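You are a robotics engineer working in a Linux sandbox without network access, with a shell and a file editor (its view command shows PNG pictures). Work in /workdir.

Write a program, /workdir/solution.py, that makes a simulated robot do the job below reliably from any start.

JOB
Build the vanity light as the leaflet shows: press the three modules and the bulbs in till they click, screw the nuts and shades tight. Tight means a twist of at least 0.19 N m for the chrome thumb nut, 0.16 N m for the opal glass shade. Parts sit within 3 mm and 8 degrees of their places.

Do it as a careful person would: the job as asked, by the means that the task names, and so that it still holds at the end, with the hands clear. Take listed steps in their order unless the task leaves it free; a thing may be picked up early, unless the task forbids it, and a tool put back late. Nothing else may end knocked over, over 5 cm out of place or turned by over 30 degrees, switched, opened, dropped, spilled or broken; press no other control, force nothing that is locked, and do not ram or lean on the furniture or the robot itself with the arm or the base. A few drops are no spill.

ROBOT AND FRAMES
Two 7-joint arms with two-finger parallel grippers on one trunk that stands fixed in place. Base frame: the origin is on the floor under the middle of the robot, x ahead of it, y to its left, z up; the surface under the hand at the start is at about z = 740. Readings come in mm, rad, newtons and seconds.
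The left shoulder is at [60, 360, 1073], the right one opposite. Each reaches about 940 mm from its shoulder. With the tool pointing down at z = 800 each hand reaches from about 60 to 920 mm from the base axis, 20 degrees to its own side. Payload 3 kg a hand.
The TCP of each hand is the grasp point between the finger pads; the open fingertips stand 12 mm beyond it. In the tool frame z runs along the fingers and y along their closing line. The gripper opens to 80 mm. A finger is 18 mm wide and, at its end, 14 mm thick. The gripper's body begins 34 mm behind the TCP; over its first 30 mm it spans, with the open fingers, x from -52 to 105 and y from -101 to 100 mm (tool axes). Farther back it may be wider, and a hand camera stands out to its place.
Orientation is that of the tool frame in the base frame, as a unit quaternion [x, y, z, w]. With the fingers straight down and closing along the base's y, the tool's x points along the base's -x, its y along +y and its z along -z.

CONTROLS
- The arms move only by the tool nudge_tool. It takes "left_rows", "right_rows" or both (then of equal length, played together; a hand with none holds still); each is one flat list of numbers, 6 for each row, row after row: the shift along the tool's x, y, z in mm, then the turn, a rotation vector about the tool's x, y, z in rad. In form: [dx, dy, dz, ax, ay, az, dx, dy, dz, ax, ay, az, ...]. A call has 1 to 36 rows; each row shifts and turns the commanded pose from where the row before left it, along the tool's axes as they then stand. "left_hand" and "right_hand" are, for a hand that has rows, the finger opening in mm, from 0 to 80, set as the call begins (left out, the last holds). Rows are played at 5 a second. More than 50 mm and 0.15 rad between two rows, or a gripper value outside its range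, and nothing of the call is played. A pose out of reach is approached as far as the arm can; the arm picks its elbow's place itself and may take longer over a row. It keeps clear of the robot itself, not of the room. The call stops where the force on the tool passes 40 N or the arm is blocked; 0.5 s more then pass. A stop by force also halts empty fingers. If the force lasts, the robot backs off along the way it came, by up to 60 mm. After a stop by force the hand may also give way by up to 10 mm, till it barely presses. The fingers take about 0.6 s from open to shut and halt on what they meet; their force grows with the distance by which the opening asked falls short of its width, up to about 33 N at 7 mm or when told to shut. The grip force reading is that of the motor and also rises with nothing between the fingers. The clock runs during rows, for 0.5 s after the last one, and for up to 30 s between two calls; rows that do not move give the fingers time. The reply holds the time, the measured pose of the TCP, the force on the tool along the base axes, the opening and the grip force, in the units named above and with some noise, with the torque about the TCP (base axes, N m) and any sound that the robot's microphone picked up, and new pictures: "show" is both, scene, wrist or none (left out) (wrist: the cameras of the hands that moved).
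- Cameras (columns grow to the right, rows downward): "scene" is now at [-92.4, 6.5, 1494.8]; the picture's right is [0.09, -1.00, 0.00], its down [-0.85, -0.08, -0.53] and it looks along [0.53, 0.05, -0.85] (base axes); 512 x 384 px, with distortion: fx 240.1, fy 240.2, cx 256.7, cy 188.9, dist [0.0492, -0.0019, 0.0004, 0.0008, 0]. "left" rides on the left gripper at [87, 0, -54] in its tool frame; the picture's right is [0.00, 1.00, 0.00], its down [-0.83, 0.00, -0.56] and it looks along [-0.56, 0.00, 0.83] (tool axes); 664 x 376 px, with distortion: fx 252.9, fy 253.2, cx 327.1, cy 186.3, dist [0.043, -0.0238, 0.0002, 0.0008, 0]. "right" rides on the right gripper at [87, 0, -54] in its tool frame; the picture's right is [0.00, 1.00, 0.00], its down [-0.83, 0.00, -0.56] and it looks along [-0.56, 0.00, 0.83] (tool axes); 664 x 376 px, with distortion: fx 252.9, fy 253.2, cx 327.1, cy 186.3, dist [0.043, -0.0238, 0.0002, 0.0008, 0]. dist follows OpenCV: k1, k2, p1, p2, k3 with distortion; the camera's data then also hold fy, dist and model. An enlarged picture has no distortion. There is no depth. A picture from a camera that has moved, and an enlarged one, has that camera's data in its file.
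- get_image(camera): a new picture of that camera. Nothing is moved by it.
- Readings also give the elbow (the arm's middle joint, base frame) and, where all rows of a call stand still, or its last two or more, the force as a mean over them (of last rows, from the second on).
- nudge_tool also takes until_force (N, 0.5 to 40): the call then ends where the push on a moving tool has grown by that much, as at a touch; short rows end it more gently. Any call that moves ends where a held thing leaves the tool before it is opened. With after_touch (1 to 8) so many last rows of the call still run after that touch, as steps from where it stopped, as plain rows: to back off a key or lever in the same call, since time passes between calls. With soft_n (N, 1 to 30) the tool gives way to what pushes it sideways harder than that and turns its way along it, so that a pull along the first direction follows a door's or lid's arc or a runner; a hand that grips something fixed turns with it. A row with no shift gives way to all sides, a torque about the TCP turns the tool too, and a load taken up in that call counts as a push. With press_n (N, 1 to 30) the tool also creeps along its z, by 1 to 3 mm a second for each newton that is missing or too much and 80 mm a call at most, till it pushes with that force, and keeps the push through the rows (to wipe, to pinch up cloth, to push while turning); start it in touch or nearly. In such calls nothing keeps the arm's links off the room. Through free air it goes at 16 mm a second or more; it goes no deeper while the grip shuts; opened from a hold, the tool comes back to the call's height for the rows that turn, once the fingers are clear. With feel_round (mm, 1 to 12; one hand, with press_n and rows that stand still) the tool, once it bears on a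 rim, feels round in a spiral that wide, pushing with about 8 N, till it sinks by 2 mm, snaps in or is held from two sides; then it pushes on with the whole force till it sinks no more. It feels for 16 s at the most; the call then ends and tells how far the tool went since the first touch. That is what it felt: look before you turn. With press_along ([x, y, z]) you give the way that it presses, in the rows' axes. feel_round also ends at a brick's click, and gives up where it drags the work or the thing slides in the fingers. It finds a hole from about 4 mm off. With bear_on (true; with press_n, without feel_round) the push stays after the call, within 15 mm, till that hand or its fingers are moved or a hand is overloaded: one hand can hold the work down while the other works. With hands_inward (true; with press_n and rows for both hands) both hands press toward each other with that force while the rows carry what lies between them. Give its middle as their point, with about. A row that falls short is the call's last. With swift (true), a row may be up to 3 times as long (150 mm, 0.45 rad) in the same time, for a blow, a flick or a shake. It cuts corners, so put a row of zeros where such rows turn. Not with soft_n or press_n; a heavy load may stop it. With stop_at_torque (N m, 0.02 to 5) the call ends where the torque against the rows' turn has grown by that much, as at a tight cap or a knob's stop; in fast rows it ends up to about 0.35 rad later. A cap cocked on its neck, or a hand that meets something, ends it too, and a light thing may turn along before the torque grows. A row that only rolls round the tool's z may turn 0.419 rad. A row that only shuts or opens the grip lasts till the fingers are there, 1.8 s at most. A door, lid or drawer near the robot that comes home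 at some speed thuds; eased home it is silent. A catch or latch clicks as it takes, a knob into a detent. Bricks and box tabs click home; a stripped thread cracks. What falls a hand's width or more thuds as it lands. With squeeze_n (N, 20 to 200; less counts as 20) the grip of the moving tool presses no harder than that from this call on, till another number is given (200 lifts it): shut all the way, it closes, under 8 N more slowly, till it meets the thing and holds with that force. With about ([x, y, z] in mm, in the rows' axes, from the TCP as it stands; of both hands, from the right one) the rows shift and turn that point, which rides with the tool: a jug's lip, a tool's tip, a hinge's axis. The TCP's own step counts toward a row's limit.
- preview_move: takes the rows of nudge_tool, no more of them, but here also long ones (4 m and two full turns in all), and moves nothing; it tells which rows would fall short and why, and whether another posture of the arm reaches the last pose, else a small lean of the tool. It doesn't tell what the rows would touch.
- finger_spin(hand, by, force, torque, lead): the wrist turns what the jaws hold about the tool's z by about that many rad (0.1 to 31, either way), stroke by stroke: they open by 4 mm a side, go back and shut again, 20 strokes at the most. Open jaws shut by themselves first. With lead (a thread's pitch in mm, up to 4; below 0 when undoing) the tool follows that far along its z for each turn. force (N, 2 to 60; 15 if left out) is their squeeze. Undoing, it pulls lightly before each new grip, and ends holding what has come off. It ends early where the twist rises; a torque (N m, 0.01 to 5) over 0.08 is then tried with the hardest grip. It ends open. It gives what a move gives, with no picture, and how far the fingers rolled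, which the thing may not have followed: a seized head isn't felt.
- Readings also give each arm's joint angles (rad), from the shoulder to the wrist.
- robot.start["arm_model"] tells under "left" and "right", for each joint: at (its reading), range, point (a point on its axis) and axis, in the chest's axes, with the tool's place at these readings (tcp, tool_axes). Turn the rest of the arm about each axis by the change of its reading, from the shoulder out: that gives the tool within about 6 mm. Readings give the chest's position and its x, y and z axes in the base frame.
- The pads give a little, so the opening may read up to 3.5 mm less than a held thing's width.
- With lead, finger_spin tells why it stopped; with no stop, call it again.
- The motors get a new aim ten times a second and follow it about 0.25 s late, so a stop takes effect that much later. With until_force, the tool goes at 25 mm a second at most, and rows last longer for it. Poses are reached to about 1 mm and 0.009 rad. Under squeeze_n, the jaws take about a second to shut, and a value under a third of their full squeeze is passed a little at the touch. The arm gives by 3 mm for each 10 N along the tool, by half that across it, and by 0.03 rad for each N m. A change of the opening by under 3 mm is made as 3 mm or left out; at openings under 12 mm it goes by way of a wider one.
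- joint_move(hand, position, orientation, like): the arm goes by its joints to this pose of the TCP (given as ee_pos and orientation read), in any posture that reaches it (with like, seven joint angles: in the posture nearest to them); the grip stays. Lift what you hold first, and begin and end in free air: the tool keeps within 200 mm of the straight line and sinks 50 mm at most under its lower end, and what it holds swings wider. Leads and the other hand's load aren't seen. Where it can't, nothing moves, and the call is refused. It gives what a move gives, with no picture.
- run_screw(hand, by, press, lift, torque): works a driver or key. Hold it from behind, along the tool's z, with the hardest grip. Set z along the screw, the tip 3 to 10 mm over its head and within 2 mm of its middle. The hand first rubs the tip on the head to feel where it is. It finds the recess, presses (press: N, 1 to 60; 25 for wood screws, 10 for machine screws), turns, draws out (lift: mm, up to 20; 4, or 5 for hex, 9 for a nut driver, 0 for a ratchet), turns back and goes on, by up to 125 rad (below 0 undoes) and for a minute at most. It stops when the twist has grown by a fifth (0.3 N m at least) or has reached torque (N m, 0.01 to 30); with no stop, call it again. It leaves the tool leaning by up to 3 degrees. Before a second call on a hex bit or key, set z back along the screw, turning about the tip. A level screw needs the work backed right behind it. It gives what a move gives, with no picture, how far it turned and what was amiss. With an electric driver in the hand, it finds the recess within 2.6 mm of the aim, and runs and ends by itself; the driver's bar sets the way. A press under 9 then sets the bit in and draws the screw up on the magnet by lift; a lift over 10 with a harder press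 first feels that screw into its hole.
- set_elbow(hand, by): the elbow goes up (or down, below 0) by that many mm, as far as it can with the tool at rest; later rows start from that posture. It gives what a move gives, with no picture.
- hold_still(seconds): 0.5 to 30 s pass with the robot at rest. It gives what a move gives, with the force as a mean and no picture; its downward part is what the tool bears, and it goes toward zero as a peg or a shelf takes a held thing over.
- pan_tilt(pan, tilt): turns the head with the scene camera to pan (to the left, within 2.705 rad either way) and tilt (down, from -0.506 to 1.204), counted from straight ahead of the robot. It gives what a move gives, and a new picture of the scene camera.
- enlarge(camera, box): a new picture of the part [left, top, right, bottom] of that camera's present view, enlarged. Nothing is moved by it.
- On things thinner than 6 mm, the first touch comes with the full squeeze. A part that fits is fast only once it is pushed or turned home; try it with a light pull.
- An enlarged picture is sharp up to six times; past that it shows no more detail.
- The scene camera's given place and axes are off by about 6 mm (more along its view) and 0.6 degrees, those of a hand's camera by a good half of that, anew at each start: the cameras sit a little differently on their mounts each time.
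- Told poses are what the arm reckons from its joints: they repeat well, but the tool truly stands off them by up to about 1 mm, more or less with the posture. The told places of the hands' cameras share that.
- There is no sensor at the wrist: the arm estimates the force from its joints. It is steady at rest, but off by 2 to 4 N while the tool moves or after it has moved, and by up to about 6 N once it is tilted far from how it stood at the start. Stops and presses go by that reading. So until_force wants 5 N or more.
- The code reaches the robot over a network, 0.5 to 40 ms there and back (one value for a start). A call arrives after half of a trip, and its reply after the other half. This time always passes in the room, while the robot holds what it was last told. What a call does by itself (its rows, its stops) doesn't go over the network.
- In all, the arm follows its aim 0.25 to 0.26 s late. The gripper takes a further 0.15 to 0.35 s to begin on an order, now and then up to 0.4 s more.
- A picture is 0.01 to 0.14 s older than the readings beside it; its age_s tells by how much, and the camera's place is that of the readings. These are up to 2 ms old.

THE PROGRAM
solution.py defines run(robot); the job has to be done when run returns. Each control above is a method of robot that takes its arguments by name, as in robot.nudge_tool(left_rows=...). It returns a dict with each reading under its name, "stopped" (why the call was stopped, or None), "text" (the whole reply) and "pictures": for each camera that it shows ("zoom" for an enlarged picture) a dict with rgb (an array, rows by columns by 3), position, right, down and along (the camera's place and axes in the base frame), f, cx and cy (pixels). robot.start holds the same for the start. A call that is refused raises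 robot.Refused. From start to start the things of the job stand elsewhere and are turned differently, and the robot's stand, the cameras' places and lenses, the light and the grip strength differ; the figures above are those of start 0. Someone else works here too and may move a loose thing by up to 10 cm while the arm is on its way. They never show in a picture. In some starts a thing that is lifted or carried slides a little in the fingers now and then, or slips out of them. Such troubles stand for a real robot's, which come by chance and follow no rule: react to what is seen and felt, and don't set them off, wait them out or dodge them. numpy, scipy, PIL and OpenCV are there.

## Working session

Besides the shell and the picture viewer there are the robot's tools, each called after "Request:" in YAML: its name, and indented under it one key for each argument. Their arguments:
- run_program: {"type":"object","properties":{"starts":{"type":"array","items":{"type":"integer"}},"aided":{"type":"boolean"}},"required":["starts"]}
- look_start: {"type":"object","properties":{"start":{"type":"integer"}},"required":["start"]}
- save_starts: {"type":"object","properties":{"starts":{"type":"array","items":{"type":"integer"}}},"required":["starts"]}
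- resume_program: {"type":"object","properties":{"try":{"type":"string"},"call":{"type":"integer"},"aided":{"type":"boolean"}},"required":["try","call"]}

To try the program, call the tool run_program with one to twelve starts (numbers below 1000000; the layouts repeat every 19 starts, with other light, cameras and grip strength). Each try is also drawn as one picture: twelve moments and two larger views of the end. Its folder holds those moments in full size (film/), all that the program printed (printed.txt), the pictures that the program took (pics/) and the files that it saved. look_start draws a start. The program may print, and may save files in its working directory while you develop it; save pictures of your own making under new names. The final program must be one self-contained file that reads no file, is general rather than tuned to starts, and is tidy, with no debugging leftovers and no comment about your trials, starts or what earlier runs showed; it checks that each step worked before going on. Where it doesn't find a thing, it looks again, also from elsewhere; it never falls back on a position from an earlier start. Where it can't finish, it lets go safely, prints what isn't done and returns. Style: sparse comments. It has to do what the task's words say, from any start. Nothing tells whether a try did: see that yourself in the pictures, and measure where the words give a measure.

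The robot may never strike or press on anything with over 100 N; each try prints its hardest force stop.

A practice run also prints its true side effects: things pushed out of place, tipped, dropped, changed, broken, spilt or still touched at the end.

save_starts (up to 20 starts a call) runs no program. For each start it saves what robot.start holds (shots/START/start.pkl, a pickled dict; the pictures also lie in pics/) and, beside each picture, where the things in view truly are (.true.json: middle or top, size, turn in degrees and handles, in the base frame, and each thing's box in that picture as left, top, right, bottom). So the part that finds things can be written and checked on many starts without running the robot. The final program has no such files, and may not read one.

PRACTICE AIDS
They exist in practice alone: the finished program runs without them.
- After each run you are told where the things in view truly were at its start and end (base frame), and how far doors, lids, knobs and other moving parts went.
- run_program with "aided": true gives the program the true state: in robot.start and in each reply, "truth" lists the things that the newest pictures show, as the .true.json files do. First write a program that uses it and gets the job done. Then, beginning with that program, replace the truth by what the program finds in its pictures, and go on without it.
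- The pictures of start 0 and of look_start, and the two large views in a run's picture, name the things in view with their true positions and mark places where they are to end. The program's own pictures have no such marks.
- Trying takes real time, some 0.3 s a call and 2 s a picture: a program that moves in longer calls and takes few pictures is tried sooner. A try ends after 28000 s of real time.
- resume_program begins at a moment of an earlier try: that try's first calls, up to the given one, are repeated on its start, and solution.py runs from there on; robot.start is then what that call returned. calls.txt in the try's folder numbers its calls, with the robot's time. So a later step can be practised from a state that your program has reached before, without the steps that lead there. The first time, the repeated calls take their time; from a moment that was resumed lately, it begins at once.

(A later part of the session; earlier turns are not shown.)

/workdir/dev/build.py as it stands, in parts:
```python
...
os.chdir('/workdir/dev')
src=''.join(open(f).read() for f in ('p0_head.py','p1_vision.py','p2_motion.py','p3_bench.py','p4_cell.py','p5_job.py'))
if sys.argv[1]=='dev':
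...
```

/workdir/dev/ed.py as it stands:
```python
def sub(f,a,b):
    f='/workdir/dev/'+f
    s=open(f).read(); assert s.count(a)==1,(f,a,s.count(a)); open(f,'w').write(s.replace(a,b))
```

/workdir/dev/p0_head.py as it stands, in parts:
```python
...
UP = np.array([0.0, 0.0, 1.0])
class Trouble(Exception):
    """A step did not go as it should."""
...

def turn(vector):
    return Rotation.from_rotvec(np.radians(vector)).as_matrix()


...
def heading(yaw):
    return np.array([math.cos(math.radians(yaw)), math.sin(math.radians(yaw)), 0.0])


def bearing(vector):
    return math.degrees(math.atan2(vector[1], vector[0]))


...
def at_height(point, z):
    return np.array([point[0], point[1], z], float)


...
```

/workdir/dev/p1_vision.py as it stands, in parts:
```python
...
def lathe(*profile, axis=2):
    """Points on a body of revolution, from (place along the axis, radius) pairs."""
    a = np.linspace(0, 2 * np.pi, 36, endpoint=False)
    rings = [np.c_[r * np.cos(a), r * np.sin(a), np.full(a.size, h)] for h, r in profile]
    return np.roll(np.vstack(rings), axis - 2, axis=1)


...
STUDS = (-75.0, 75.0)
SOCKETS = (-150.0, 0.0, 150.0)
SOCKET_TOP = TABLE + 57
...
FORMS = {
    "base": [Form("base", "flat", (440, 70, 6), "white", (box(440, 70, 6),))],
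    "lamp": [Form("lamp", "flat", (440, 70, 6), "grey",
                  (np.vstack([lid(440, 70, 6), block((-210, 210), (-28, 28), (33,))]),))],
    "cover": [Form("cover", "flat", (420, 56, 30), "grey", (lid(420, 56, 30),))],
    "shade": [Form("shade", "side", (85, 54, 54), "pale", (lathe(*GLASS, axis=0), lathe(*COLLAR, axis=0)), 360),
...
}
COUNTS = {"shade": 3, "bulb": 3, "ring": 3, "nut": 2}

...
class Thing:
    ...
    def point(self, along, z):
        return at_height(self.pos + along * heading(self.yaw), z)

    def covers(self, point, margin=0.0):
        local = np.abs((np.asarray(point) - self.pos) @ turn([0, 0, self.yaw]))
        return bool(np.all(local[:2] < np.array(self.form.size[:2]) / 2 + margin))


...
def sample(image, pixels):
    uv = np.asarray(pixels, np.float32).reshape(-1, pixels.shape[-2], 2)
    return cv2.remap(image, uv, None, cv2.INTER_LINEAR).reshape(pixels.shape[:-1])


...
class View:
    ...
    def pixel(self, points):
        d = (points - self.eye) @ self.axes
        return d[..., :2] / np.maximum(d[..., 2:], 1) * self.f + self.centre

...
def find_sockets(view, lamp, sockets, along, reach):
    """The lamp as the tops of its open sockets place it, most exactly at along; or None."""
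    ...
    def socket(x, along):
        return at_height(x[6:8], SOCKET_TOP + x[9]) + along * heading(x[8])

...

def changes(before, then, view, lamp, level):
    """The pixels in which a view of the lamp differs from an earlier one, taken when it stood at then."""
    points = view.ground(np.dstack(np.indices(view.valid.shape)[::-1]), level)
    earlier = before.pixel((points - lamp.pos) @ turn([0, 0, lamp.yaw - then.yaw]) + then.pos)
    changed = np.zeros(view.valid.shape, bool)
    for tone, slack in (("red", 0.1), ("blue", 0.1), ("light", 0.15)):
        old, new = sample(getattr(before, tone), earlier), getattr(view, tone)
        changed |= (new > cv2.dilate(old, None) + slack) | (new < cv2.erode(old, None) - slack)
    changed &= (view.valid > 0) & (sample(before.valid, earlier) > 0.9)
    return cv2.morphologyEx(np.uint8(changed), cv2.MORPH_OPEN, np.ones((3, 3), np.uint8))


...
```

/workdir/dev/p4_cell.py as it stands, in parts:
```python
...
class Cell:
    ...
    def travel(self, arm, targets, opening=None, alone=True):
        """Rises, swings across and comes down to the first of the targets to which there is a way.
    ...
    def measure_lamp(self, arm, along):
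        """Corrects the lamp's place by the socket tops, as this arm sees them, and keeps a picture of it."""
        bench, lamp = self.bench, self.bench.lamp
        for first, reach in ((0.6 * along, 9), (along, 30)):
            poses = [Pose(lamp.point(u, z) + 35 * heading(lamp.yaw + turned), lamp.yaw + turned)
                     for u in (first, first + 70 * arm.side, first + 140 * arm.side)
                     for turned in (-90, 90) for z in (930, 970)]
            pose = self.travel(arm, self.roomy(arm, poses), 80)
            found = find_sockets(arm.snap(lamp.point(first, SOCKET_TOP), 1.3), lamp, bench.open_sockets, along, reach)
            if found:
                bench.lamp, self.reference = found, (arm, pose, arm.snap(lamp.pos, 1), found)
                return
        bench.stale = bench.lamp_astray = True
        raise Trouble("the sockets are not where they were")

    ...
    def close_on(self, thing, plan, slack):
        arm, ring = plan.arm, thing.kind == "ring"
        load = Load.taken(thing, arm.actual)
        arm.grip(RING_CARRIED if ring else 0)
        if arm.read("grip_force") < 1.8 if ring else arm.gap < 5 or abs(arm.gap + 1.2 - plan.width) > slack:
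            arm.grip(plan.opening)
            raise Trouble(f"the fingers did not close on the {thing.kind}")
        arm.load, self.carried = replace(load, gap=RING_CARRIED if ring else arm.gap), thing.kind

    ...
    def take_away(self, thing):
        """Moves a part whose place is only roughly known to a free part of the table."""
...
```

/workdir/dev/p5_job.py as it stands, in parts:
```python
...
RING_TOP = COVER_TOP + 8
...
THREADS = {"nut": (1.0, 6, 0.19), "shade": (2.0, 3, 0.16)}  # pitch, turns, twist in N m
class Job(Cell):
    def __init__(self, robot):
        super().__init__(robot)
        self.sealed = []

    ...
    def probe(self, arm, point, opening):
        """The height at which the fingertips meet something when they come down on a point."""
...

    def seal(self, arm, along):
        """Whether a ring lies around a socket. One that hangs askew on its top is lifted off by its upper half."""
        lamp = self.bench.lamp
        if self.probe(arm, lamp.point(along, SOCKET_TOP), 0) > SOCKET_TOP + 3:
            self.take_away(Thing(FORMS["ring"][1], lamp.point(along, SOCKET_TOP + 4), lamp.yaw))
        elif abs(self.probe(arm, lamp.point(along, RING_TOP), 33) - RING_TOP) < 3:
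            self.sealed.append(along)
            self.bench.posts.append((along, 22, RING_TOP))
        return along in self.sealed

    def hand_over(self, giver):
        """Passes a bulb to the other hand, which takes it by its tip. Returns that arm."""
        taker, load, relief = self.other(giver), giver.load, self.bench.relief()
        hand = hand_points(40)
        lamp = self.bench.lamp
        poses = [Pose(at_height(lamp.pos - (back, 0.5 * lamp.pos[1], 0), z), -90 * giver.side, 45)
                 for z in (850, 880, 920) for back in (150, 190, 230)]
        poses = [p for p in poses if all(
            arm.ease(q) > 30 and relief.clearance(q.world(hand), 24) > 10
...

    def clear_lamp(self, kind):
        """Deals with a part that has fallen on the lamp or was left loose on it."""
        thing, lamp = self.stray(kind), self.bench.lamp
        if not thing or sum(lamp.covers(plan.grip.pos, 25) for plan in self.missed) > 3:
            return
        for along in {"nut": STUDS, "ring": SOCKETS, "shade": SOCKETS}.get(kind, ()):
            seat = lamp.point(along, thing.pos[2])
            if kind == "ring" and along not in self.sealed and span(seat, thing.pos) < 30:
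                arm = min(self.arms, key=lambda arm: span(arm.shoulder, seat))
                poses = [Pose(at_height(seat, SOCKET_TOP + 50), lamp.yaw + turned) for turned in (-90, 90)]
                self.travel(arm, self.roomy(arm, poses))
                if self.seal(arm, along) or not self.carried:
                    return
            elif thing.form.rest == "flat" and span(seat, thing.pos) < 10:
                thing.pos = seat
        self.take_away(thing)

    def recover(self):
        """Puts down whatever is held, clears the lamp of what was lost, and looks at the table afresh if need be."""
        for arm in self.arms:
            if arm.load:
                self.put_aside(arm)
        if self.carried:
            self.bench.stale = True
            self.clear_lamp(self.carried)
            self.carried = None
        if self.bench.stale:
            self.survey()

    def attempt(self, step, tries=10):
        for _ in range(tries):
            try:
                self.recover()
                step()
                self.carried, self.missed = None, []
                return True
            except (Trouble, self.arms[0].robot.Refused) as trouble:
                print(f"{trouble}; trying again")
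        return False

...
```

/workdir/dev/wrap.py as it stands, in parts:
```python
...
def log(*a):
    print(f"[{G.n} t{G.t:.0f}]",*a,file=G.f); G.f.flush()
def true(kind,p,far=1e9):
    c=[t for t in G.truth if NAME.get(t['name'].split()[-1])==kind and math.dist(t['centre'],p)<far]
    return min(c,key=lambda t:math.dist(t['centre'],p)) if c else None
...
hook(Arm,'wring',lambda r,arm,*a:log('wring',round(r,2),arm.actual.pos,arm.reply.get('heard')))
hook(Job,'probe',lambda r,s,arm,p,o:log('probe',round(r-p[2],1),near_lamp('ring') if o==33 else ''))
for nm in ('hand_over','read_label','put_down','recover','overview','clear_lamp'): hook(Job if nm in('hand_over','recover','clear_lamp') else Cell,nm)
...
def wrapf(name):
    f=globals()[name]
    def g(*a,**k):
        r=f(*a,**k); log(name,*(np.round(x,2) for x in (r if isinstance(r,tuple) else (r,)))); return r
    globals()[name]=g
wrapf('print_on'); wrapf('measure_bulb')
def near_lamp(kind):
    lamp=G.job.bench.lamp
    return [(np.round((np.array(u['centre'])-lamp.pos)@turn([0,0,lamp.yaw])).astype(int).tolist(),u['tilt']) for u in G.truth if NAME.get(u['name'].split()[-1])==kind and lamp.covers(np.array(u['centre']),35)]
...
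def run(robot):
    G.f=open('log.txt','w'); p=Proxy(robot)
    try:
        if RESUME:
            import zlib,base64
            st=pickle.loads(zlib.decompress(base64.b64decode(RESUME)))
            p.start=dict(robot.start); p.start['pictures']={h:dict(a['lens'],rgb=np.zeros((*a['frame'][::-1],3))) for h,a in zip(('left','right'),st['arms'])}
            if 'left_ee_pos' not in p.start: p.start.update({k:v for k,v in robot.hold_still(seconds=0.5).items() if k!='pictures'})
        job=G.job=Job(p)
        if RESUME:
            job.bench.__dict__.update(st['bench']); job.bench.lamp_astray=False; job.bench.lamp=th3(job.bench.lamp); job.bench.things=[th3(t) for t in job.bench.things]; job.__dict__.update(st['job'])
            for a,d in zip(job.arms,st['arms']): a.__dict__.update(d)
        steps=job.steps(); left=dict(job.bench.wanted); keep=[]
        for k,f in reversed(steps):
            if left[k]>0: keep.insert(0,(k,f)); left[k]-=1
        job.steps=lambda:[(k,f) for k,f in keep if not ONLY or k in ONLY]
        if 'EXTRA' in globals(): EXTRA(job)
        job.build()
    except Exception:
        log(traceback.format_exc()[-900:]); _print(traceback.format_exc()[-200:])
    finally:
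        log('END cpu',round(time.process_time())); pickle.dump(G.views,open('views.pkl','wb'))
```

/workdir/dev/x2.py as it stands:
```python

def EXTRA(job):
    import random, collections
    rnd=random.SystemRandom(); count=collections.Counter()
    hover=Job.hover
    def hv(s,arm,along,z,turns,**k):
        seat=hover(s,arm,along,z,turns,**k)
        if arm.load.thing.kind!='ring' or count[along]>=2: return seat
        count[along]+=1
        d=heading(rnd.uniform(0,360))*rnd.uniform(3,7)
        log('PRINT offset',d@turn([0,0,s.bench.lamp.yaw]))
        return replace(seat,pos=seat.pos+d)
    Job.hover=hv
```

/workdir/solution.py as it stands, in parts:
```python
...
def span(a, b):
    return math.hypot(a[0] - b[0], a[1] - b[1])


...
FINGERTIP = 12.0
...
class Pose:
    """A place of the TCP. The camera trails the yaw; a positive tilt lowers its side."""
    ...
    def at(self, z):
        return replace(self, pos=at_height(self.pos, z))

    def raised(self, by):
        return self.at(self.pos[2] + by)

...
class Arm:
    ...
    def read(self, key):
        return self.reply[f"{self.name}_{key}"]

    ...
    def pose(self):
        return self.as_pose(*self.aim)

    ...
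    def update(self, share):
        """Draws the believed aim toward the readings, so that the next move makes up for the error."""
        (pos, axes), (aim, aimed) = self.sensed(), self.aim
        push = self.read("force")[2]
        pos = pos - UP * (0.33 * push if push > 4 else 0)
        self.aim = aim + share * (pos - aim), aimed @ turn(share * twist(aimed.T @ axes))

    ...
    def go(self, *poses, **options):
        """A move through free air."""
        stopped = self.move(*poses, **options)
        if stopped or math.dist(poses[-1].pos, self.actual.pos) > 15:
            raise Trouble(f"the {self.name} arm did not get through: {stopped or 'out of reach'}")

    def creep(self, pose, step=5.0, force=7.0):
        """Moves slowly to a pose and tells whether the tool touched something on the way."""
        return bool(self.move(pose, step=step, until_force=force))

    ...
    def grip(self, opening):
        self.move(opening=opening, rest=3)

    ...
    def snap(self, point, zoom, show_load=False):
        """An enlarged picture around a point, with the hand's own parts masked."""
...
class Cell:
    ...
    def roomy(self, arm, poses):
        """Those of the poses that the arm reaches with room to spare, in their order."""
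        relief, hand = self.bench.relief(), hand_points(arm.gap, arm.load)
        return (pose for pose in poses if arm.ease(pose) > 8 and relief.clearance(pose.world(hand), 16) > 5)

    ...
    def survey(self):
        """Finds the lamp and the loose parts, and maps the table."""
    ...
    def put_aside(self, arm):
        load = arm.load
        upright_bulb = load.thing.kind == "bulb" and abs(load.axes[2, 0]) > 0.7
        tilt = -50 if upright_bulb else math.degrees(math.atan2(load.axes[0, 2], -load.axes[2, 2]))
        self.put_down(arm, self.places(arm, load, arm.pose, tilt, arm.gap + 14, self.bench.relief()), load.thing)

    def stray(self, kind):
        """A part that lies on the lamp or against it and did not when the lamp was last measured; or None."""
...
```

View /tmp/a.png

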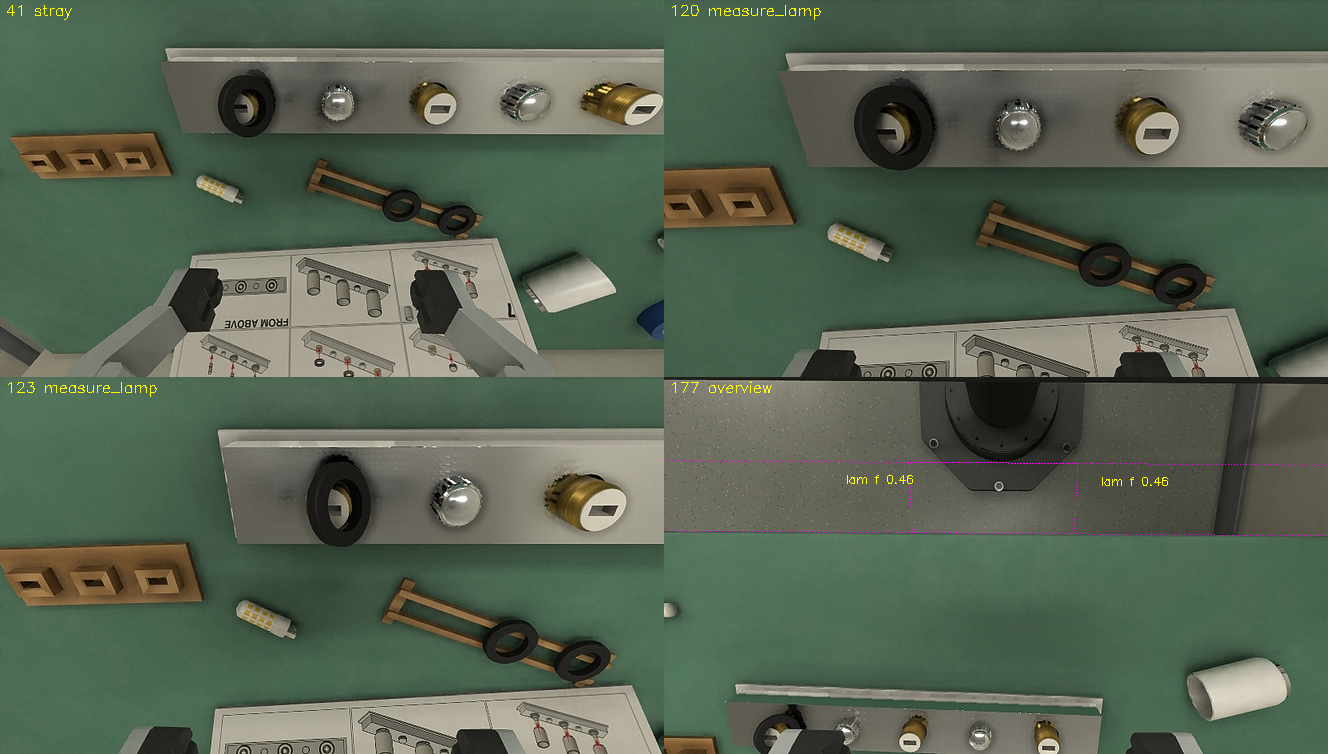

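```bash
cd /workdir/dev; cat > e1.py <<'EOF'
from ed import sub
sub('p1_vision.py','''COUNTS = {''','''HANGING_RING = replace(FORMS["ring"][1], period=180)
COUNTS = {''')
sub('p1_vision.py','''def changes(before''','''def lean_of(view, top):
    """The bearing of the low side of a ring that hangs askew on a socket's top."""
    face = lathe((4, 16), (4, 20)) @ turn([0, 45, 0]).T + (6, 0, -2)
    return min(range(0, 360, 5), key=lambda yaw: sample(view.light, view.pixel(face @ turn([0, 0, yaw]).T + top)).mean())


def changes(before''')
s=open('p5_job.py').read()
a=s.index('    def seal(self'); b=s.index('    def hand_over')
s=s[:a]+'''    def seal(self, arm, along):
        """Whether a ring lies around a socket. One that hangs askew on its top is lifted off by its upper half."""
        top, above = self.bench.lamp.point(along, SOCKET_TOP), arm.pose.at(SOCKET_TOP + 50)
        for _ in range(4):
            if self.probe(arm, top, 0) < SOCKET_TOP + 3:
                if abs(self.probe(arm, at_height(top, RING_TOP), 33) - RING_TOP) < 3:
                    self.sealed.append(along)
                    self.bench.posts.append((along, 22, RING_TOP))
                break
            yaw = lean_of(arm.snap(top, 2.5), top)
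            with suppress(Missed):
                self.take_away(Thing(HANGING_RING, top + 3 * heading(yaw) + UP * 3, yaw))
            self.travel(arm, [above])
        return along in self.sealed

'''+s[b:]
open('p5_job.py','w').write(s)
sub('p0_head.py','''def turn(vector)''','''class Missed(Trouble):
    """The fingers did not close on a part."""


def turn(vector)''')
sub('p4_cell.py','''            raise Trouble(f"the fingers did not close''','''            raise Missed(f"the fingers did not close''')
sub('p4_cell.py','''            found = find_sockets(arm.snap(lamp.point(first, SOCKET_TOP), 1.3), lamp, bench.open_sockets, along, reach)
            if found:
                bench.lamp, self.reference = found, (arm, pose, arm.snap(lamp.pos, 1), found)
                return
''','''            close, wide = arm.snap(lamp.point(first, SOCKET_TOP), 1.3), arm.snap(lamp.pos, 1)
            for view in (close, wide):
                found = find_sockets(view, lamp, bench.open_sockets, along, reach)
                if found:
                    bench.lamp, self.reference = found, (arm, pose, wide, found)
                    return
''')
sub('p4_cell.py','''((0.6 * along, 9), (along, 30))''','''((0.6 * along, 9), (0.3 * along, 30))''')
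sub('wrap.py','''wrapf('print_on');''','''_lean=lean_of
def lean_of(view,top):
    r=_lean(view,top); u=true('ring',top,30); log('lean',r,u and (round(bearing(np.array(u['centre'])-top))%360,u['tilt'])); return r
wrapf('print_on');''')
EOF
python3 e1.py; ./build.py dev only=ring resume=/workdir/runs/027_start42/state_359.pkl extra=x2.py; python3 -m py_compile ../solution.py
```

```text
1871 lines
```

Request:
resume_program:
  try: "027_start42"
  call: 359
  aided: true

```text
start 42: the program ran to its end; ended at 1887 s after 671 calls; force stops 2, the hardest at 40 N; side effects: none; picture: runs/030_start42/film.png
truly, at the start (base frame, mm): lamp base middle [551.0, -102.0, 768.0], turned -92.0 degrees; chrome cover middle [411.0, -63.0, 755.0], turned 77.0 degrees; black seal ring middle [682.0, -25.0, 753.0], turned -103.0 degrees; black seal ring middle [666.0, -97.0, 753.0], turned -103.0 degrees; black seal ring middle [650.0, -169.0, 753.0], turned -103.0 degrees; black dimmer module middle [676.0, -398.0, 750.0], turned -119.0 degrees; red fuse carrier middle [463.0, -543.0, 748.0], turned 64.0 degrees; blue terminal block middle [394.0, -515.0, 749.0], turned 66.0 degrees; chrome thumb nut middle [410.0, -326.0, 748.0], turned -61.0 degrees; chrome thumb nut middle [669.0, 86.0, 748.0], turned 120.0 degrees; capsule bulb middle [607.0, -582.0, 748.0], turned -106.0 degrees; capsule bulb middle [648.0, -308.0, 748.0], turned -122.0 degrees; capsule bulb middle [416.0, -398.0, 748.0], turned 89.0 degrees; opal glass shade middle [811.0, 143.0, 767.0], turned -50.0 degrees; opal glass shade middle [726.0, 294.0, 767.0], turned 134.0 degrees; opal glass shade middle [495.0, 262.0, 767.0], turned 106.0 degrees
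truly, at the end (base frame, mm): lamp base middle [546.0, -94.0, 768.0], turned -92.0 degrees; chrome cover middle [545.0, -94.0, 761.0], turned 88.0 degrees; black seal ring middle [420.0, -171.0, 744.0], turned 47.0 degrees; black seal ring middle [536.0, -241.0, 795.0], turned 152.0 degrees; black seal ring middle [611.0, -224.0, 750.0], turned -147.0 degrees; chrome thumb nut middle [550.0, -19.0, 784.0], turned -42.0 degrees; chrome thumb nut middle [543.0, -169.0, 784.0], turned 113.0 degrees; capsule bulb middle [607.0, -582.0, 748.0], turned -106.0 degrees; capsule bulb middle [648.0, -308.0, 748.0], turned -122.0 degrees; capsule bulb middle [416.0, -398.0, 748.0], turned 89.0 degrees; opal glass shade middle [811.0, 143.0, 767.0], turned -50.0 degrees; opal glass shade middle [726.0, 294.0, 767.0], turned 134.0 degrees; opal glass shade middle [495.0, 262.0, 767.0], turned 106.0 degrees
the ring does not lie on the cover; trying again
the ring slipped out of the fingers; trying again
the ring slipped out of the fingers; trying again
the ring slipped out of the fingers; trying again
the ring slipped out of the fingers; trying again
the ring slipped out of the fingers; trying again
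the ring slipped out of the fingers; trying again
the ring does not lie on the cover; trying again
the ring slipped out of the fingers; trying again
the ring slipped out of the fingers; trying again
not fitted: ring, ring, ring
```

```bash
cd /workdir/dev; ./L 030_start42 | cut -c1-190 | grep -v -E "survey|plan|lamp \[" | head -90
```

```text
[0 t0] ===== fit_ring(-150.0,) cpu 0
[7 t866] sight right ring flat [ 649.7 -167.7  753. ] yaw -2.3 sc 0.97 err [-0.3  1.3  0. ] 0.0
[19 t881] picked ring gap 34.6 3.3 offset [-0.1  0.   6.3]
[22 t886] PRINT offset [ 2.3 -5.7  0. ]
[27 t895] touch right ring 39.8 off [0.  0.  2.1] dyaw -0.02 yaw -2
[33 t904] probe 0.3 
[36 t909] probe 26.6 [([-132, 2, 54], 90)]
[36 t909] PRINT the ring does not lie on the cover; trying again
[40 t912] stray ring flat [ 541.9 -232.9  780. ] yaw 0.0 sc 0.67 err [ -0.1  -0.9 -17. ] 0.0 | true [([-132, 2, 54], 90)]
[46 t922] probe 0.4 
[49 t927] probe 31.3 [([-132, 2, 54], 90)]
[49 t927] PRINT take_away ring flat [ 541.9 -232.9  780. ] yaw 0.0 sc 0.67 err [ -0.1  -0.9 -17. ] 0.0 [([-132, 2, 54], 90)]
[54 t936] closed [ 541.9 -232.9  790.5] y30 t0 rel -58 36.0 4.5 [([-131, 16, 54], 90)]
[62 t948] PRINT took away ring [([686.0, -25.0, 753.0], 0), ([668.0, -97.0, 753.0], 0), ([524.0, -229.0, 797.0], 90)]
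[89 t986] sight right ring flat [668.1 -95.5 753. ] yaw 3.2 sc 0.96 err [0.1 1.5 0. ] 0.0
[101 t1001] picked ring gap 34.6 4.2 offset [0.  0.  6.3]
[104 t1005] PRINT offset [ 2.1 -2.4  0. ]
[110 t1013] touch right ring 40.0 off [ 3.9  2.6 29.7] dyaw -0.35 yaw -3
[115 t1022] probe 12.5 
[116 t1022] lean 315 (297, 32)
[116 t1022] PRINT take_away ring flat [ 537.8 -244.5  800. ] yaw 315.0 sc 0.00 err [-0.2  2.5  5. ] -61.0 [([-155, -3, 52], 32), ([-117, 27, 37], 180)]
[128 t1042] probe 12.6 
[129 t1042] lean 315 (286, 30)
[129 t1042] PRINT take_away ring flat [ 537.8 -244.5  800. ] yaw 315.0 sc 0.00 err [0.8 2.5 5. ] -56.0 [([-155, -2, 52], 30), ([-117, 27, 37], 180)]
[141 t1068] probe 11.4 
[142 t1068] lean 305 (276, 27)
[142 t1068] PRINT take_away ring flat [ 537.3 -244.8  800. ] yaw 305.0 sc 0.00 err [1.3 1.2 5. ] -63.0 [([-154, -1, 52], 27), ([-117, 27, 37], 180)]
[147 t1078] closed [ 537.3 -244.8  810.5] y650 t0 rel -157 41.5 31.9 [([-154, -2, 52], 26), ([-117, 26, 37], 180)]
[149 t1081] PRINT the ring slipped out of the fingers; trying again
[153 t1086] stray ring flat [ 524.4 -221.8  780. ] yaw 0.0 sc 0.34 err [ 12.4 -13.8   0. ] 0.0 | true [([-153, -3, 52], 31), ([-117, 26, 37], 180)]
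[158 t1094] probe 12.4 
[159 t1094] lean 170 (312, 30)
[159 t1094] PRINT take_away ring flat [ 533.  -242.1  800. ] yaw 170.0 sc 0.00 err [-6.   3.9  5. ] -17.0 [([-153, -3, 52], 30), ([-117, 26, 37], 180)]
[171 t1114] probe 16.4 
[172 t1114] lean 280 (270, 48)
[172 t1114] PRINT take_away ring flat [ 536.5 -245.6  800. ] yaw 280.0 sc 0.00 err [0.5 5.4 5. ] -68.0 [([-158, -1, 52], 48), ([-117, 26, 37], 180)]
[177 t1125] closed [ 536.5 -245.6  810.5] y280 t0 rel -167 41.5 32.7 [([-157, -1, 52], 46), ([-117, 26, 37], 180)]
[179 t1128] PRINT the ring slipped out of the fingers; trying again
[183 t1133] stray ring flat [ 523.8 -222.4  780. ] yaw 0.0 sc 0.35 err [ 11.8 -14.4   0. ] 0.0 | true [([-151, 4, 52], 33), ([-117, 26, 37], 180)]
[188 t1141] probe 11.9 
[189 t1141] lean 165 (187, 31)
[189 t1141] PRINT take_away ring flat [ 533.7 -241.9  800. ] yaw 165.0 sc 0.00 err [-0.3  1.1  5. ] 22.0 [([-150, 3, 52], 31), ([-117, 26, 37], 180)]
[194 t1154] closed [ 533.7 -241.9  810.5] y165 t0 rel 78 41.2 32.1 [([-150, 3, 52], 31), ([-117, 26, 37], 180)]
[196 t1156] PRINT the ring slipped out of the fingers; trying again
[200 t1164] stray ring flat [ 523.9 -222.3  780. ] yaw 0.0 sc 0.35 err [ 11.9 -14.3   0. ] 0.0 | true [([-148, 2, 52], 34), ([-117, 26, 37], 180)]
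[205 t1171] probe 13.5 
[206 t1171] lean 160 (163, 33)
[206 t1171] PRINT take_away ring flat [ 533.5 -241.7  800. ] yaw 160.0 sc 0.00 err [-0.5  0.3  5. ] -1.0 [([-149, 2, 52], 33), ([-117, 26, 37], 180)]
[211 t1184] closed [ 533.5 -241.7  810.5] y160 t0 rel 73 33.9 3.4 [([-148, 1, 52], 31), ([-116, 26, 37], 180)]
[219 t1196] PRINT took away ring [([706.0, -36.0, 754.0], 2), ([535.0, -241.0, 795.0], 30), ([512.0, -207.0, 780.0], 180)]
[225 t1208] probe 11.6 
[226 t1208] lean 180 (153, 27)
[226 t1208] PRINT take_away ring flat [ 533.4 -242.7  800. ] yaw 180.0 sc 0.00 err [-1.6 -0.7  5. ] 24.0 [([-149, 1, 52], 27), ([-116, 26, 37], 180)]
[231 t1221] closed [ 533.4 -242.7  810.5] y180 t0 rel 93 35.4 2.4 [([-149, 1, 52], 28), ([-116, 26, 37], 180)]
[239 t1233] PRINT took away ring [([706.0, -36.0, 754.0], 2), ([535.0, -240.0, 795.0], 35), ([512.0, -207.0, 780.0], 180)]
[245 t1246] probe 13.2 
[246 t1246] lean 160 (117, 34)
[246 t1246] PRINT take_away ring flat [ 533.5 -241.7  800. ] yaw 160.0 sc 0.00 err [-1.5 -1.7  5. ] -3.0 [([-147, 2, 52], 34), ([-116, 26, 37], 180)]
[251 t1259] closed [ 533.5 -241.7  810.5] y160 t0 rel 73 35.5 2.1 [([-147, 2, 52], 34), ([-116, 26, 37], 180)]
[259 t1272] PRINT took away ring [([706.0, -36.0, 754.0], 2), ([536.0, -239.0, 795.0], 41), ([512.0, -206.0, 780.0], 180)]
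[265 t1283] probe 15.4 
[266 t1283] lean 100 (96, 41)
[266 t1283] PRINT take_away ring flat [ 535.8 -239.8  800. ] yaw 100.0 sc 0.00 err [-0.2 -0.8  5. ] -64.0 [([-146, 1, 52], 41), ([-115, 26, 37], 180)]
[271 t1294] closed [ 535.8 -239.8  810.5] y280 t0 rel -167 37.9 17.3 [([-145, 0, 51], 42), ([-115, 26, 37], 180)]
[272 t1296] PRINT the ring slipped out of the fingers; trying again
[276 t1302] stray ring flat [ 524.  -218.3  780. ] yaw 0.0 sc 0.35 err [ 12.  -12.3   0. ] 0.0 | true [([-145, 0, 52], 42), ([-115, 26, 37], 180)]
[301 t1336] sight right ring flat [705.9 -34.8 753. ] yaw 9.8 sc 0.80 err [-0.1  1.2 -1. ] 0.0
[313 t1351] picked ring gap 34.6 3.8 offset [-0.2 -0.  10.1]
[320 t1362] touch right ring 39.8 off [ 0.5  1.6 16.8] dyaw 0.09 yaw -3
[325 t1369] probe 21.1 
[326 t1369] lean 50 (85, 45)
[326 t1369] PRINT take_away ring flat [ 538.6 -240.3  800. ] yaw 50.0 sc 0.00 err [ 1.6 -2.3  5. ] 71.0 [([-138, 1, 56], 45), ([-145, 0, 52], 45), ([-113, 28, 37], 180)]
[331 t1379] closed [ 538.6 -240.3  810.5] y50 t0 rel -37 36.0 6.1 [([-143, -6, 60], 34), ([-146, 1, 52], 37), ([-113, 28, 37], 180)]
[332 t1380] PRINT the ring slipped out of the fingers; trying again
[336 t1385] stray NONE | true [([-129, -62, 4], 172), ([-146, 0, 52], 39), ([-113, 27, 37], 180)]
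[361 t1417] sight right ring flat [ 598.5 -224.5  744. ] yaw 0.2 sc 0.96 err [-0.5  1.5  0. ] 0.0
[373 t1431] PRINT the ring slipped out of the fingers; trying again
[377 t1436] stray NONE | true [([-147, 0, 52], 39), ([-113, 27, 37], 180)]
[402 t1471] sight right ring flat [ 645.1 -101.5  753. ] yaw -8.2 sc 0.51 err [0.1 0.5 0. ] 0.0
[414 t1486] picked ring gap 35.9 3.5 offset [ 0.3 -0.   6. ]
[422 t1498] touch right ring 40.4 off [-0.6  1.4 12.7] dyaw -0.15 yaw -3
[427 t1504] probe 28.9 
[428 t1504] lean 80 (69, 43)
[428 t1504] PRINT take_away ring flat [ 536.8 -239.6  800. ] yaw 80.0 sc 0.00 err [-1.2 -1.6  5. ] -71.0 [([-153, 0, 126], 90), ([-145, -1, 52], 43), ([-113, 27, 37], 180
[441 t1528] probe 28.4 
[442 t1528] lean 180 (73, 33)
[442 t1528] PRINT take_away ring flat [ 533.2 -242.5  800. ] yaw 180.0 sc 0.00 err [-3.8 -2.5  5. ] 27.0 [([-148, 0, 125], 90), ([-147, -1, 52], 33), ([-113, 27, 37], 180
[447 t1540] closed [ 533.2 -242.5  810.5] y180 t0 rel 93 36.8 5.2 [([-133, 3, 60], 124), ([-147, -2, 52], 36), ([-113, 27, 37], 180)]
[455 t1552] PRINT took away ring [([533.0, -226.0, 802.0], 132), ([539.0, -240.0, 795.0], 34), ([511.0, -204.0, 780.0], 180)]
[461 t1566] probe 21.3 
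```

```bash
cd /workdir/dev; cat > e1.py <<'EOF'
from ed import sub
sub('p1_vision.py','''HANGING_RING = replace(FORMS["ring"][1], period=180)
''','')
s=open('p5_job.py').read()
a=s.index('    def seal(self'); b=s.index('    def hand_over')
s=s[:a]+'''    def seal(self, arm, along):
        """Whether a ring lies around a socket. One that hangs askew on its top is toppled off."""
        top = self.bench.lamp.point(along, SOCKET_TOP)
        for _ in range(3):
            height = self.probe(arm, top, 0)
            if height < SOCKET_TOP + 3:
                height = self.probe(arm, at_height(top, RING_TOP), 33)
            if height < SOCKET_TOP + 3:
                break
            way = heading(lean_of(arm.snap(top, 2.5), top))
            start, end = (Pose(top + way * by + UP * (FINGERTIP + 3), arm.pose.yaw) for by in (-38, 15))
            arm.go(start.raised(36), opening=0, rest=3)
            arm.creep(start) or arm.creep(end, 4, 10)
            arm.go(arm.pose.raised(36), step=15)
        if abs(height - RING_TOP) < 3:
            self.sealed.append(along)
            self.bench.posts.append((along, 22, RING_TOP))
        return along in self.sealed

'''+s[b:]
a=s.index('    def clear_lamp(self'); b=s.index('    def attempt')
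s=s[:a]+'''    def clear_lamp(self, kind):
        """Deals with a part that has fallen on the lamp or was left loose on it."""
        for _ in range(4):
            thing, lamp = self.stray(kind), self.bench.lamp
            if not thing or sum(lamp.covers(plan.grip.pos, 25) for plan in self.missed) > 3:
                return
            along = min(STUDS if kind == "nut" else SOCKETS, key=lambda u: span(lamp.point(u, 0), thing.pos))
            seat = lamp.point(along, thing.pos[2])
            if kind == "ring" and span(seat, thing.pos) < 24:
                arm = min(self.arms, key=lambda arm: span(arm.shoulder, seat))
                poses = [Pose(at_height(seat, SOCKET_TOP + 50), lamp.yaw + turned) for turned in (-90, 90)]
                self.travel(arm, self.roomy(arm, poses))
                if self.seal(arm, along):
                    return
                continue
            if kind in THREADS and thing.form.rest == "flat" and span(seat, thing.pos) < 10:
                thing.pos = seat
            with suppress(Missed):
                self.take_away(thing)

    def recover(self):
        """Puts down whatever is held, clears the lamp of what was lost, and looks at the table afresh if need be."""
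        for arm in self.arms:
            if arm.load:
                self.put_aside(arm)
        if self.carried:
            self.bench.stale = True
            self.clear_lamp(self.carried)
            self.carried = None
        if self.bench.stale:
            self.survey()

'''+s[b:]
open('p5_job.py','w').write(s)
sub('p5_job.py','''            self.sealed.append(along)
            self.bench.posts''','''            self.sealed.add(along)
            self.bench.posts''')
sub('p5_job.py','self.sealed = []','self.sealed = set()')
sub('wrap.py',"job.__dict__.update(st['job'])","job.__dict__.update(st['job']); job.sealed=set(job.sealed)")
sub('wrap.py',"near_lamp('ring') if o==33 else ''","near_lamp('ring') if o!=40 else ''")
EOF
python3 e1.py; ./build.py dev only=ring resume=/workdir/runs/027_start42/state_359.pkl extra=x2.py; python3 -m py_compile ../solution.py
```

```text
1877 lines
```

Request:
resume_program:
  try: "027_start42"
  call: 359
  aided: true

```text
start 42: the program ran to its end; ended at 2289 s after 1070 calls; force stops 0; side effects: none; picture: runs/031_start42/film.png
truly, at the start (base frame, mm): lamp base middle [551.0, -102.0, 768.0], turned -92.0 degrees; chrome cover middle [411.0, -63.0, 755.0], turned 77.0 degrees; black seal ring middle [682.0, -25.0, 753.0], turned -103.0 degrees; black seal ring middle [666.0, -97.0, 753.0], turned -103.0 degrees; black seal ring middle [650.0, -169.0, 753.0], turned -103.0 degrees; black dimmer module middle [676.0, -398.0, 750.0], turned -119.0 degrees; red fuse carrier middle [463.0, -543.0, 748.0], turned 64.0 degrees; blue terminal block middle [394.0, -515.0, 749.0], turned 66.0 degrees; chrome thumb nut middle [410.0, -326.0, 748.0], turned -61.0 degrees; chrome thumb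 nut middle [669.0, 86.0, 748.0], turned 120.0 degrees; capsule bulb middle [607.0, -582.0, 748.0], turned -106.0 degrees; capsule bulb middle [648.0, -308.0, 748.0], turned -122.0 degrees; capsule bulb middle [416.0, -398.0, 748.0], turned 89.0 degrees; opal glass shade middle [811.0, 143.0, 767.0], turned -50.0 degrees; opal glass shade middle [726.0, 294.0, 767.0], turned 134.0 degrees; opal glass shade middle [495.0, 262.0, 767.0], turned 106.0 degrees
truly, at the end (base frame, mm): lamp base middle [549.0, -100.0, 768.0], turned -92.0 degrees; chrome cover middle [548.0, -100.0, 761.0], turned 88.0 degrees; black seal ring middle [559.0, -56.0, 786.0], turned 65.0 degrees; black seal ring middle [504.0, -248.0, 761.0], turned -84.0 degrees; black seal ring middle [544.0, -204.0, 787.0], turned 135.0 degrees; chrome thumb nut middle [551.0, -25.0, 784.0], turned -42.0 degrees; chrome thumb nut middle [546.0, -175.0, 784.0], turned 114.0 degrees; capsule bulb middle [607.0, -582.0, 748.0], turned -106.0 degrees; capsule bulb middle [648.0, -308.0, 748.0], turned -122.0 degrees; capsule bulb middle [416.0, -398.0, 748.0], turned 89.0 degrees; opal glass shade middle [811.0, 143.0, 767.0], turned -50.0 degrees; opal glass shade middle [726.0, 294.0, 767.0], turned 134.0 degrees; opal glass shade middle [495.0, 262.0, 767.0], turned 106.0 degrees
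the fingers did not close on the ring; trying again
the ring does not lie on the cover; trying again
the ring does not lie on the cover; trying again
the ring does not lie on the cover; trying again
no ring is in sight; trying again
no ring is in sight; trying again
no ring is in sight; trying again
no ring is in sight; trying again
no ring is in sight; trying again
no ring is in sight; trying again
no ring is in sight; trying again
no ring is in sight; trying again
no ring is in sight; trying again
no ring is in sight; trying again
not fitted: ring
```

```bash
cd /workdir/dev; ./L 031_start42 | cut -c1-150 | grep -v -E "survey|plan|lamp \[|sight|picked" | head -80
```

```text
[0 t0] ===== fit_ring(-150.0,) cpu 0
[19 t882] PRINT the fingers did not close on the ring; trying again
[38 t907] PRINT offset [ 2.7 -4.5  0. ]
[42 t913] touch right ring 39.4 off [ 0.8 -0.1 21.5] dyaw -0.36 yaw -2
[47 t920] probe 16.0 [([-146, -4, 51], 45)]
[48 t920] lean 35 (40, 45)
[55 t932] probe 16.3 [([-147, -6, 52], 48)]
[56 t932] lean 35 (22, 48)
[64 t947] probe 0.4 []
[68 t954] probe -7.6 []
[68 t954] PRINT the ring does not lie on the cover; trying again
[72 t959] stray NONE | true []
[112 t1016] PRINT offset [1.8 2.6 0. ]
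[116 t1022] touch right ring 39.3 off [-0.7 -0.1 24.4] dyaw -0.25 yaw -2
[121 t1030] probe 16.3 [([-147, 5, 52], 48)]
[122 t1030] lean 155 (147, 48)
[130 t1045] probe 0.3 [([-150, 39, 18], 69)]
[134 t1052] probe -7.8 [([-150, 39, 18], 69)]
[134 t1052] PRINT the ring does not lie on the cover; trying again
[138 t1056] stray ring flat [ 506.8 -247.1  744. ] yaw 0.0 sc 0.63 err [  1.8   0.9 -17. ] 0.0 | true [([-150, 39, 18], 69)]
[138 t1056] PRINT take_away ring flat [ 506.8 -247.1  744. ] yaw 0.0 sc 0.63 err [  1.8   0.9 -17. ] 0.0 [([-150, 39, 18], 69)]
[138 t1056] PRINT took away ring [([701.0, -28.0, 753.0], 0), ([505.0, -248.0, 761.0], 69), ([650.0, -168.0, 753.0], 0)]
[141 t1058] stray ring flat [ 506.8 -249.8  744. ] yaw 0.0 sc 0.63 err [  1.8  -1.8 -17. ] 0.0 | true [([-150, 39, 18], 69)]
[141 t1058] PRINT take_away ring flat [ 506.8 -249.8  744. ] yaw 0.0 sc 0.63 err [  1.8  -1.8 -17. ] 0.0 [([-150, 39, 18], 69)]
[141 t1058] PRINT took away ring [([701.0, -28.0, 753.0], 0), ([505.0, -248.0, 761.0], 69), ([650.0, -168.0, 753.0], 0)]
[144 t1060] stray ring flat [ 506.7 -248.2  744. ] yaw 0.0 sc 0.64 err [  1.7  -0.2 -17. ] 0.0 | true [([-150, 39, 18], 69)]
[144 t1060] PRINT take_away ring flat [ 506.7 -248.2  744. ] yaw 0.0 sc 0.64 err [  1.7  -0.2 -17. ] 0.0 [([-150, 39, 18], 69)]
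[144 t1060] PRINT took away ring [([701.0, -28.0, 753.0], 0), ([505.0, -248.0, 761.0], 69), ([650.0, -168.0, 753.0], 0)]
[147 t1062] stray ring flat [ 506.7 -248.4  744. ] yaw 0.0 sc 0.64 err [  1.7  -0.4 -17. ] 0.0 | true [([-150, 39, 18], 69)]
[147 t1062] PRINT take_away ring flat [ 506.7 -248.4  744. ] yaw 0.0 sc 0.64 err [  1.7  -0.4 -17. ] 0.0 [([-150, 39, 18], 69)]
[147 t1062] PRINT took away ring [([701.0, -28.0, 753.0], 0), ([505.0, -248.0, 761.0], 69), ([650.0, -168.0, 753.0], 0)]
[191 t1121] touch right ring 39.9 off [ 0.8  0.8 12.9] dyaw 0.1 yaw -2
[196 t1129] probe 13.1 [([-150, 39, 18], 69), ([-147, 0, 52], 34)]
[197 t1129] lean 175 (80, 34)
[204 t1140] probe 13.1 [([-150, 40, 18], 71), ([-147, 1, 52], 34)]
[205 t1140] lean 135 (101, 34)
[212 t1151] probe 13.5 [([-150, 41, 18], 73), ([-147, 2, 52], 34)]
[213 t1151] lean 140 (119, 34)
[217 t1158] PRINT the ring does not lie on the cover; trying again
[221 t1163] stray ring flat [ 539.6 -245.6  780. ] yaw 0.0 sc 0.64 err [ -1.4   0.4 -15. ] 0.0 | true [([-150, 37, 19], 74), ([-147, -1, 52], 36)]
[226 t1171] probe 12.9 [([-150, 37, 19], 74), ([-148, -1, 52], 34)]
[227 t1171] lean 50 (71, 34)
[234 t1182] probe 13.1 [([-150, 37, 19], 74), ([-147, -1, 52], 32)]
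[235 t1182] lean 50 (77, 32)
[242 t1193] probe 13.5 [([-150, 37, 18], 73), ([-147, -2, 52], 35)]
[243 t1193] lean 50 (62, 35)
[251 t1205] stray ring flat [ 541.9 -246.7  780. ] yaw 0.0 sc 0.70 err [ -1.1  -0.7 -15. ] 0.0 | true [([-151, 38, 18], 71), ([-147, -1, 52], 37)]
[256 t1212] probe 13.9 [([-151, 38, 18], 71), ([-147, -1, 52], 35)]
[257 t1212] lean 50 (74, 35)
[264 t1223] probe 13.7 [([-151, 38, 18], 70), ([-147, -1, 52], 35)]
[265 t1223] lean 50 (74, 35)
[272 t1234] probe 15.1 [([-151, 38, 18], 70), ([-146, -2, 52], 39)]
[273 t1234] lean 50 (65, 39)
[281 t1245] stray ring flat [ 543.5 -244.8  780. ] yaw 0.0 sc 0.73 err [ -1.5  -0.8 -14. ] 0.0 | true [([-151, 39, 18], 70), ([-145, -2, 51], 45)]
[286 t1252] probe 15.9 [([-151, 39, 18], 70), ([-145, -2, 51], 45)]
[287 t1252] lean 75 (67, 45)
[295 t1267] probe 0.5 [([-151, 39, 18], 70), ([-105, 1, 44], 158)]
[299 t1274] probe 2.4 [([-151, 39, 18], 70), ([-105, 1, 44], 158)]
[323 t1303] ===== fit_ring(0.0,) cpu 24
[341 t1331] PRINT offset [ 3.6 -0.1  0. ]
[345 t1339] touch right ring 39.8 off [-0.1  1.  -1.4] dyaw -0.14 yaw -2
[350 t1347] probe 16.7 [([6, -1, 52], 49), ([-151, 39, 18], 70), ([-105, 0, 44], 158)]
[351 t1347] lean 70 (76, 49)
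[359 t1362] probe 0.3 [([43, -9, 43], 164), ([-151, 39, 18], 70), ([-105, 0, 44], 158)]
[363 t1369] probe 2.5 [([43, -9, 43], 164), ([-151, 39, 18], 70), ([-105, 0, 44], 158)]
[363 t1369] ===== fit_ring(150.0,) cpu 25
[1070 t2289] PRINT not fitted: ring
[1070 t2289] END cpu 106
```

```bash
cd /workdir/dev; grep -E "^\[(1[5-9][0-9]|1[0-9]|2[0-9]|3[0-9]) " ../runs/031_start42/log.txt | grep -v -E "joint_|survey" | sed 's/ q \[[^]]*\]//' | cut -c1-150 | awk 'NR<=42 || NR>60' | head -90; grep -n -A12 "def fit_ring" v026/p5_job.py;  grep -n -B2 -A12 "def close_on" v026/p4_cell.py | head -40
```

```text
[10 t871]   . r nudge_ [579.7, -191.8, 930.0] F [-1.6, 1.6, 1.6] g 80.0 0.0 {'right_hand': 80.0}  
[12 t871] lamp [549.2 -99.8] 87.85 true ([549.0, -101.0, 768.0], -92.0)
[14 t875]   . r nudge_ [649.8, -167.7, 791.3] F [-1.8, 1.2, 1.1] g 60.0 0.0 {'right_hand': 60.0}  
[16 t877]   . r nudge_ [649.9, -167.7, 767.4] F [-2.8, 2.5, 2.1] g 60.0 0.1 {'until_force': 7.0}  
[17 t878]   . r nudge_ [649.9, -167.4, 758.9] F [-1.1, 1.2, 2.4] g 60.0 0.1 {'until_force': 7.0}  
[18 t881]   . r nudge_ [650.3, -168.0, 759.8] F [-1.3, -0.6, 1.0] g 34.6 0.0 {'right_hand': 35.0}  
[19 t882]   . r nudge_ [649.6, -167.7, 759.5] F [-1.8, -0.7, 1.6] g 59.8 0.0 {'right_hand': 60.0}  
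[19 t882] PRINT the fingers did not close on the ring; trying again
[20 t885]   . r nudge_ [650.4, -167.9, 922.2] F [-1.8, 1.2, 1.8] g 59.8 0.0   
[22 t888]   . r nudge_ [648.8, -31.3, 865.2] F [-0.8, 1.5, 0.5] g 59.8 0.1   
[23 t888] sight right ring flat [675.9 -98.1 753. ] yaw 4.8 sc 0.95 err [-0.1  0.9  0. ] 0.0
[23 t888] plan right [675.9 -98.1 762.8] y350 t0 open 60.0 room 6 ease 100 -> None
[24 t889]   . r nudge_ [648.0, -32.0, 924.6] F [-2.0, 0.4, -0.5] g 59.8 0.2   
[26 t893]   . r nudge_ [581.0, -191.0, 930.2] F [-0.7, 1.3, 1.4] g 79.8 0.1 {'right_hand': 80.0}  
[28 t893] lamp [549.3 -99.7] 87.84 true ([549.0, -101.0, 768.0], -92.0)
[30 t897]   . r nudge_ [676.4, -98.7, 790.5] F [-2.5, 0.0, 0.7] g 59.8 0.1 {'right_hand': 60.0}  
[32 t898]   . r nudge_ [676.2, -98.3, 771.5] F [-2.5, -0.5, 0.7] g 59.8 0.0 {'until_force': 7.0}  
[33 t900]   . r nudge_ [675.9, -97.8, 762.6] F [-0.7, -1.0, 1.2] g 59.8 0.0 {'until_force': 7.0}  
[34 t902]   . r nudge_ [675.9, -97.7, 762.9] F [-1.1, -0.9, 2.1] g 35.7 3.1 {'right_hand': 35.0}  
[35 t903]   . r nudge_ [675.7, -97.8, 787.8] F [-3.0, 1.4, -0.1] g 35.7 2.4   
[35 t903] picked ring gap 35.7 2.4 offset [-0.  -0.   9.6]
[36 t904]   . r nudge_ [676.0, -98.5, 849.1] F [-0.4, 0.9, 1.6] g 35.7 2.7   
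[38 t907]   . r nudge_ [542.9, -249.2, 825.1] F [-1.0, 0.9, -0.2] g 35.7 2.7   
[38 t907] PRINT offset [ 2.7 -4.5  0. ]
[39 t909]   . r nudge_ [549.0, -247.3, 816.6] F [-0.8, 0.4, 1.0] g 35.7 2.4 {'until_force': 7.0}  
[151 t1069]   . l nudge_ [705.8, 260.2, 1071.5] F [-1.2, -0.7, 1.1] g 80.0 0.1 {'left_hand': 80.0}  
[154 t1072]   . l nudge_ [413.6, 260.6, 1059.6] F [-0.8, -1.0, 0.7] g 80.0 0.0 {'left_hand': 80.0}  
[157 t1075]   . l nudge_ [400.0, 449.8, 1379.9] F [-1.1, -0.8, 1.4] g 80.0 0.0   
[159 t1078]   . r nudge_ [412.6, -429.2, 1059.5] F [-1.8, 0.1, -0.6] g 79.8 0.0 {'right_hand': 80.0}  
[162 t1082]   . r nudge_ [705.7, -429.9, 1071.8] F [-1.7, 1.1, -0.6] g 79.8 0.0 {'right_hand': 80.0}  
[165 t1084]   . r nudge_ [706.4, -71.0, 1071.8] F [-0.5, -1.2, 1.6] g 79.8 0.0 {'right_hand': 80.0}  
[168 t1088]   . r nudge_ [413.6, -70.6, 1059.5] F [-0.5, 0.3, -1.1] g 79.8 0.1 {'right_hand': 80.0}  
[171 t1096]   . r nudge_ [641.7, -232.5, 864.9] F [-1.0, -0.7, 0.2] g 79.8 0.1   
[172 t1096] sight right ring flat [ 649.8 -167.   753. ] yaw -0.5 sc 0.90 err [-0.2  1.   0. ] 0.0
[172 t1096] plan right [ 649.8 -167.   759. ] y29 t0 open 53.0 room 2 ease 80 -> None
[173 t1098]   . r nudge_ [641.8, -232.8, 923.9] F [-0.3, 0.4, 0.7] g 79.8 0.1   
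[175 t1101]   . r nudge_ [581.1, -191.1, 930.6] F [1.6, 0.2, 0.9] g 79.8 0.0 {'right_hand': 80.0}  
[177 t1101] lamp [549.2 -99.8] 87.83 true ([549.0, -101.0, 768.0], -92.0)
[179 t1105]   . r nudge_ [650.3, -166.6, 791.2] F [-1.1, 0.8, 1.3] g 52.8 0.1 {'right_hand': 53.0}  
[181 t1107]   . r nudge_ [649.7, -166.7, 767.1] F [-0.6, 0.2, 2.0] g 52.8 0.1 {'until_force': 7.0}  
[182 t1108]   . r nudge_ [649.8, -166.9, 759.2] F [-1.4, 1.6, 2.0] g 52.8 0.2 {'until_force': 7.0}  
[183 t1109]   . r nudge_ [650.2, -167.7, 759.3] F [-1.4, 1.3, 2.1] g 33.6 4.2 {'right_hand': 35.0}  
106:    def fit_ring(self, along):
107-        arm = self.fetch("ring", partial(self.grips, arms=self.arms_for(along, RING_TOP), turns=ANY_TURN))
108-        self.measure_lamp(arm, along, self.open_sockets)
109-        self.line_up(arm, along, RING_TOP - 4, (-90, 90), 22)
110-        self.let_go(arm, 14)
111-        if abs(self.probe(arm, self.bench.lamp.point(along, RING_TOP), 33) - RING_TOP) > 3:
112-            raise Trouble("the ring does not lie on the cover")
113-        self.bench.posts.append((along, 22, RING_TOP))
114-
115-    def hand_over(self, giver):
116-        """Passes a bulb to the other hand, which takes it by its tip. Returns that arm."""
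117-        taker, load, relief = self.other(giver), giver.load, self.bench.relief()
118-        hand = hand_points(40)
```

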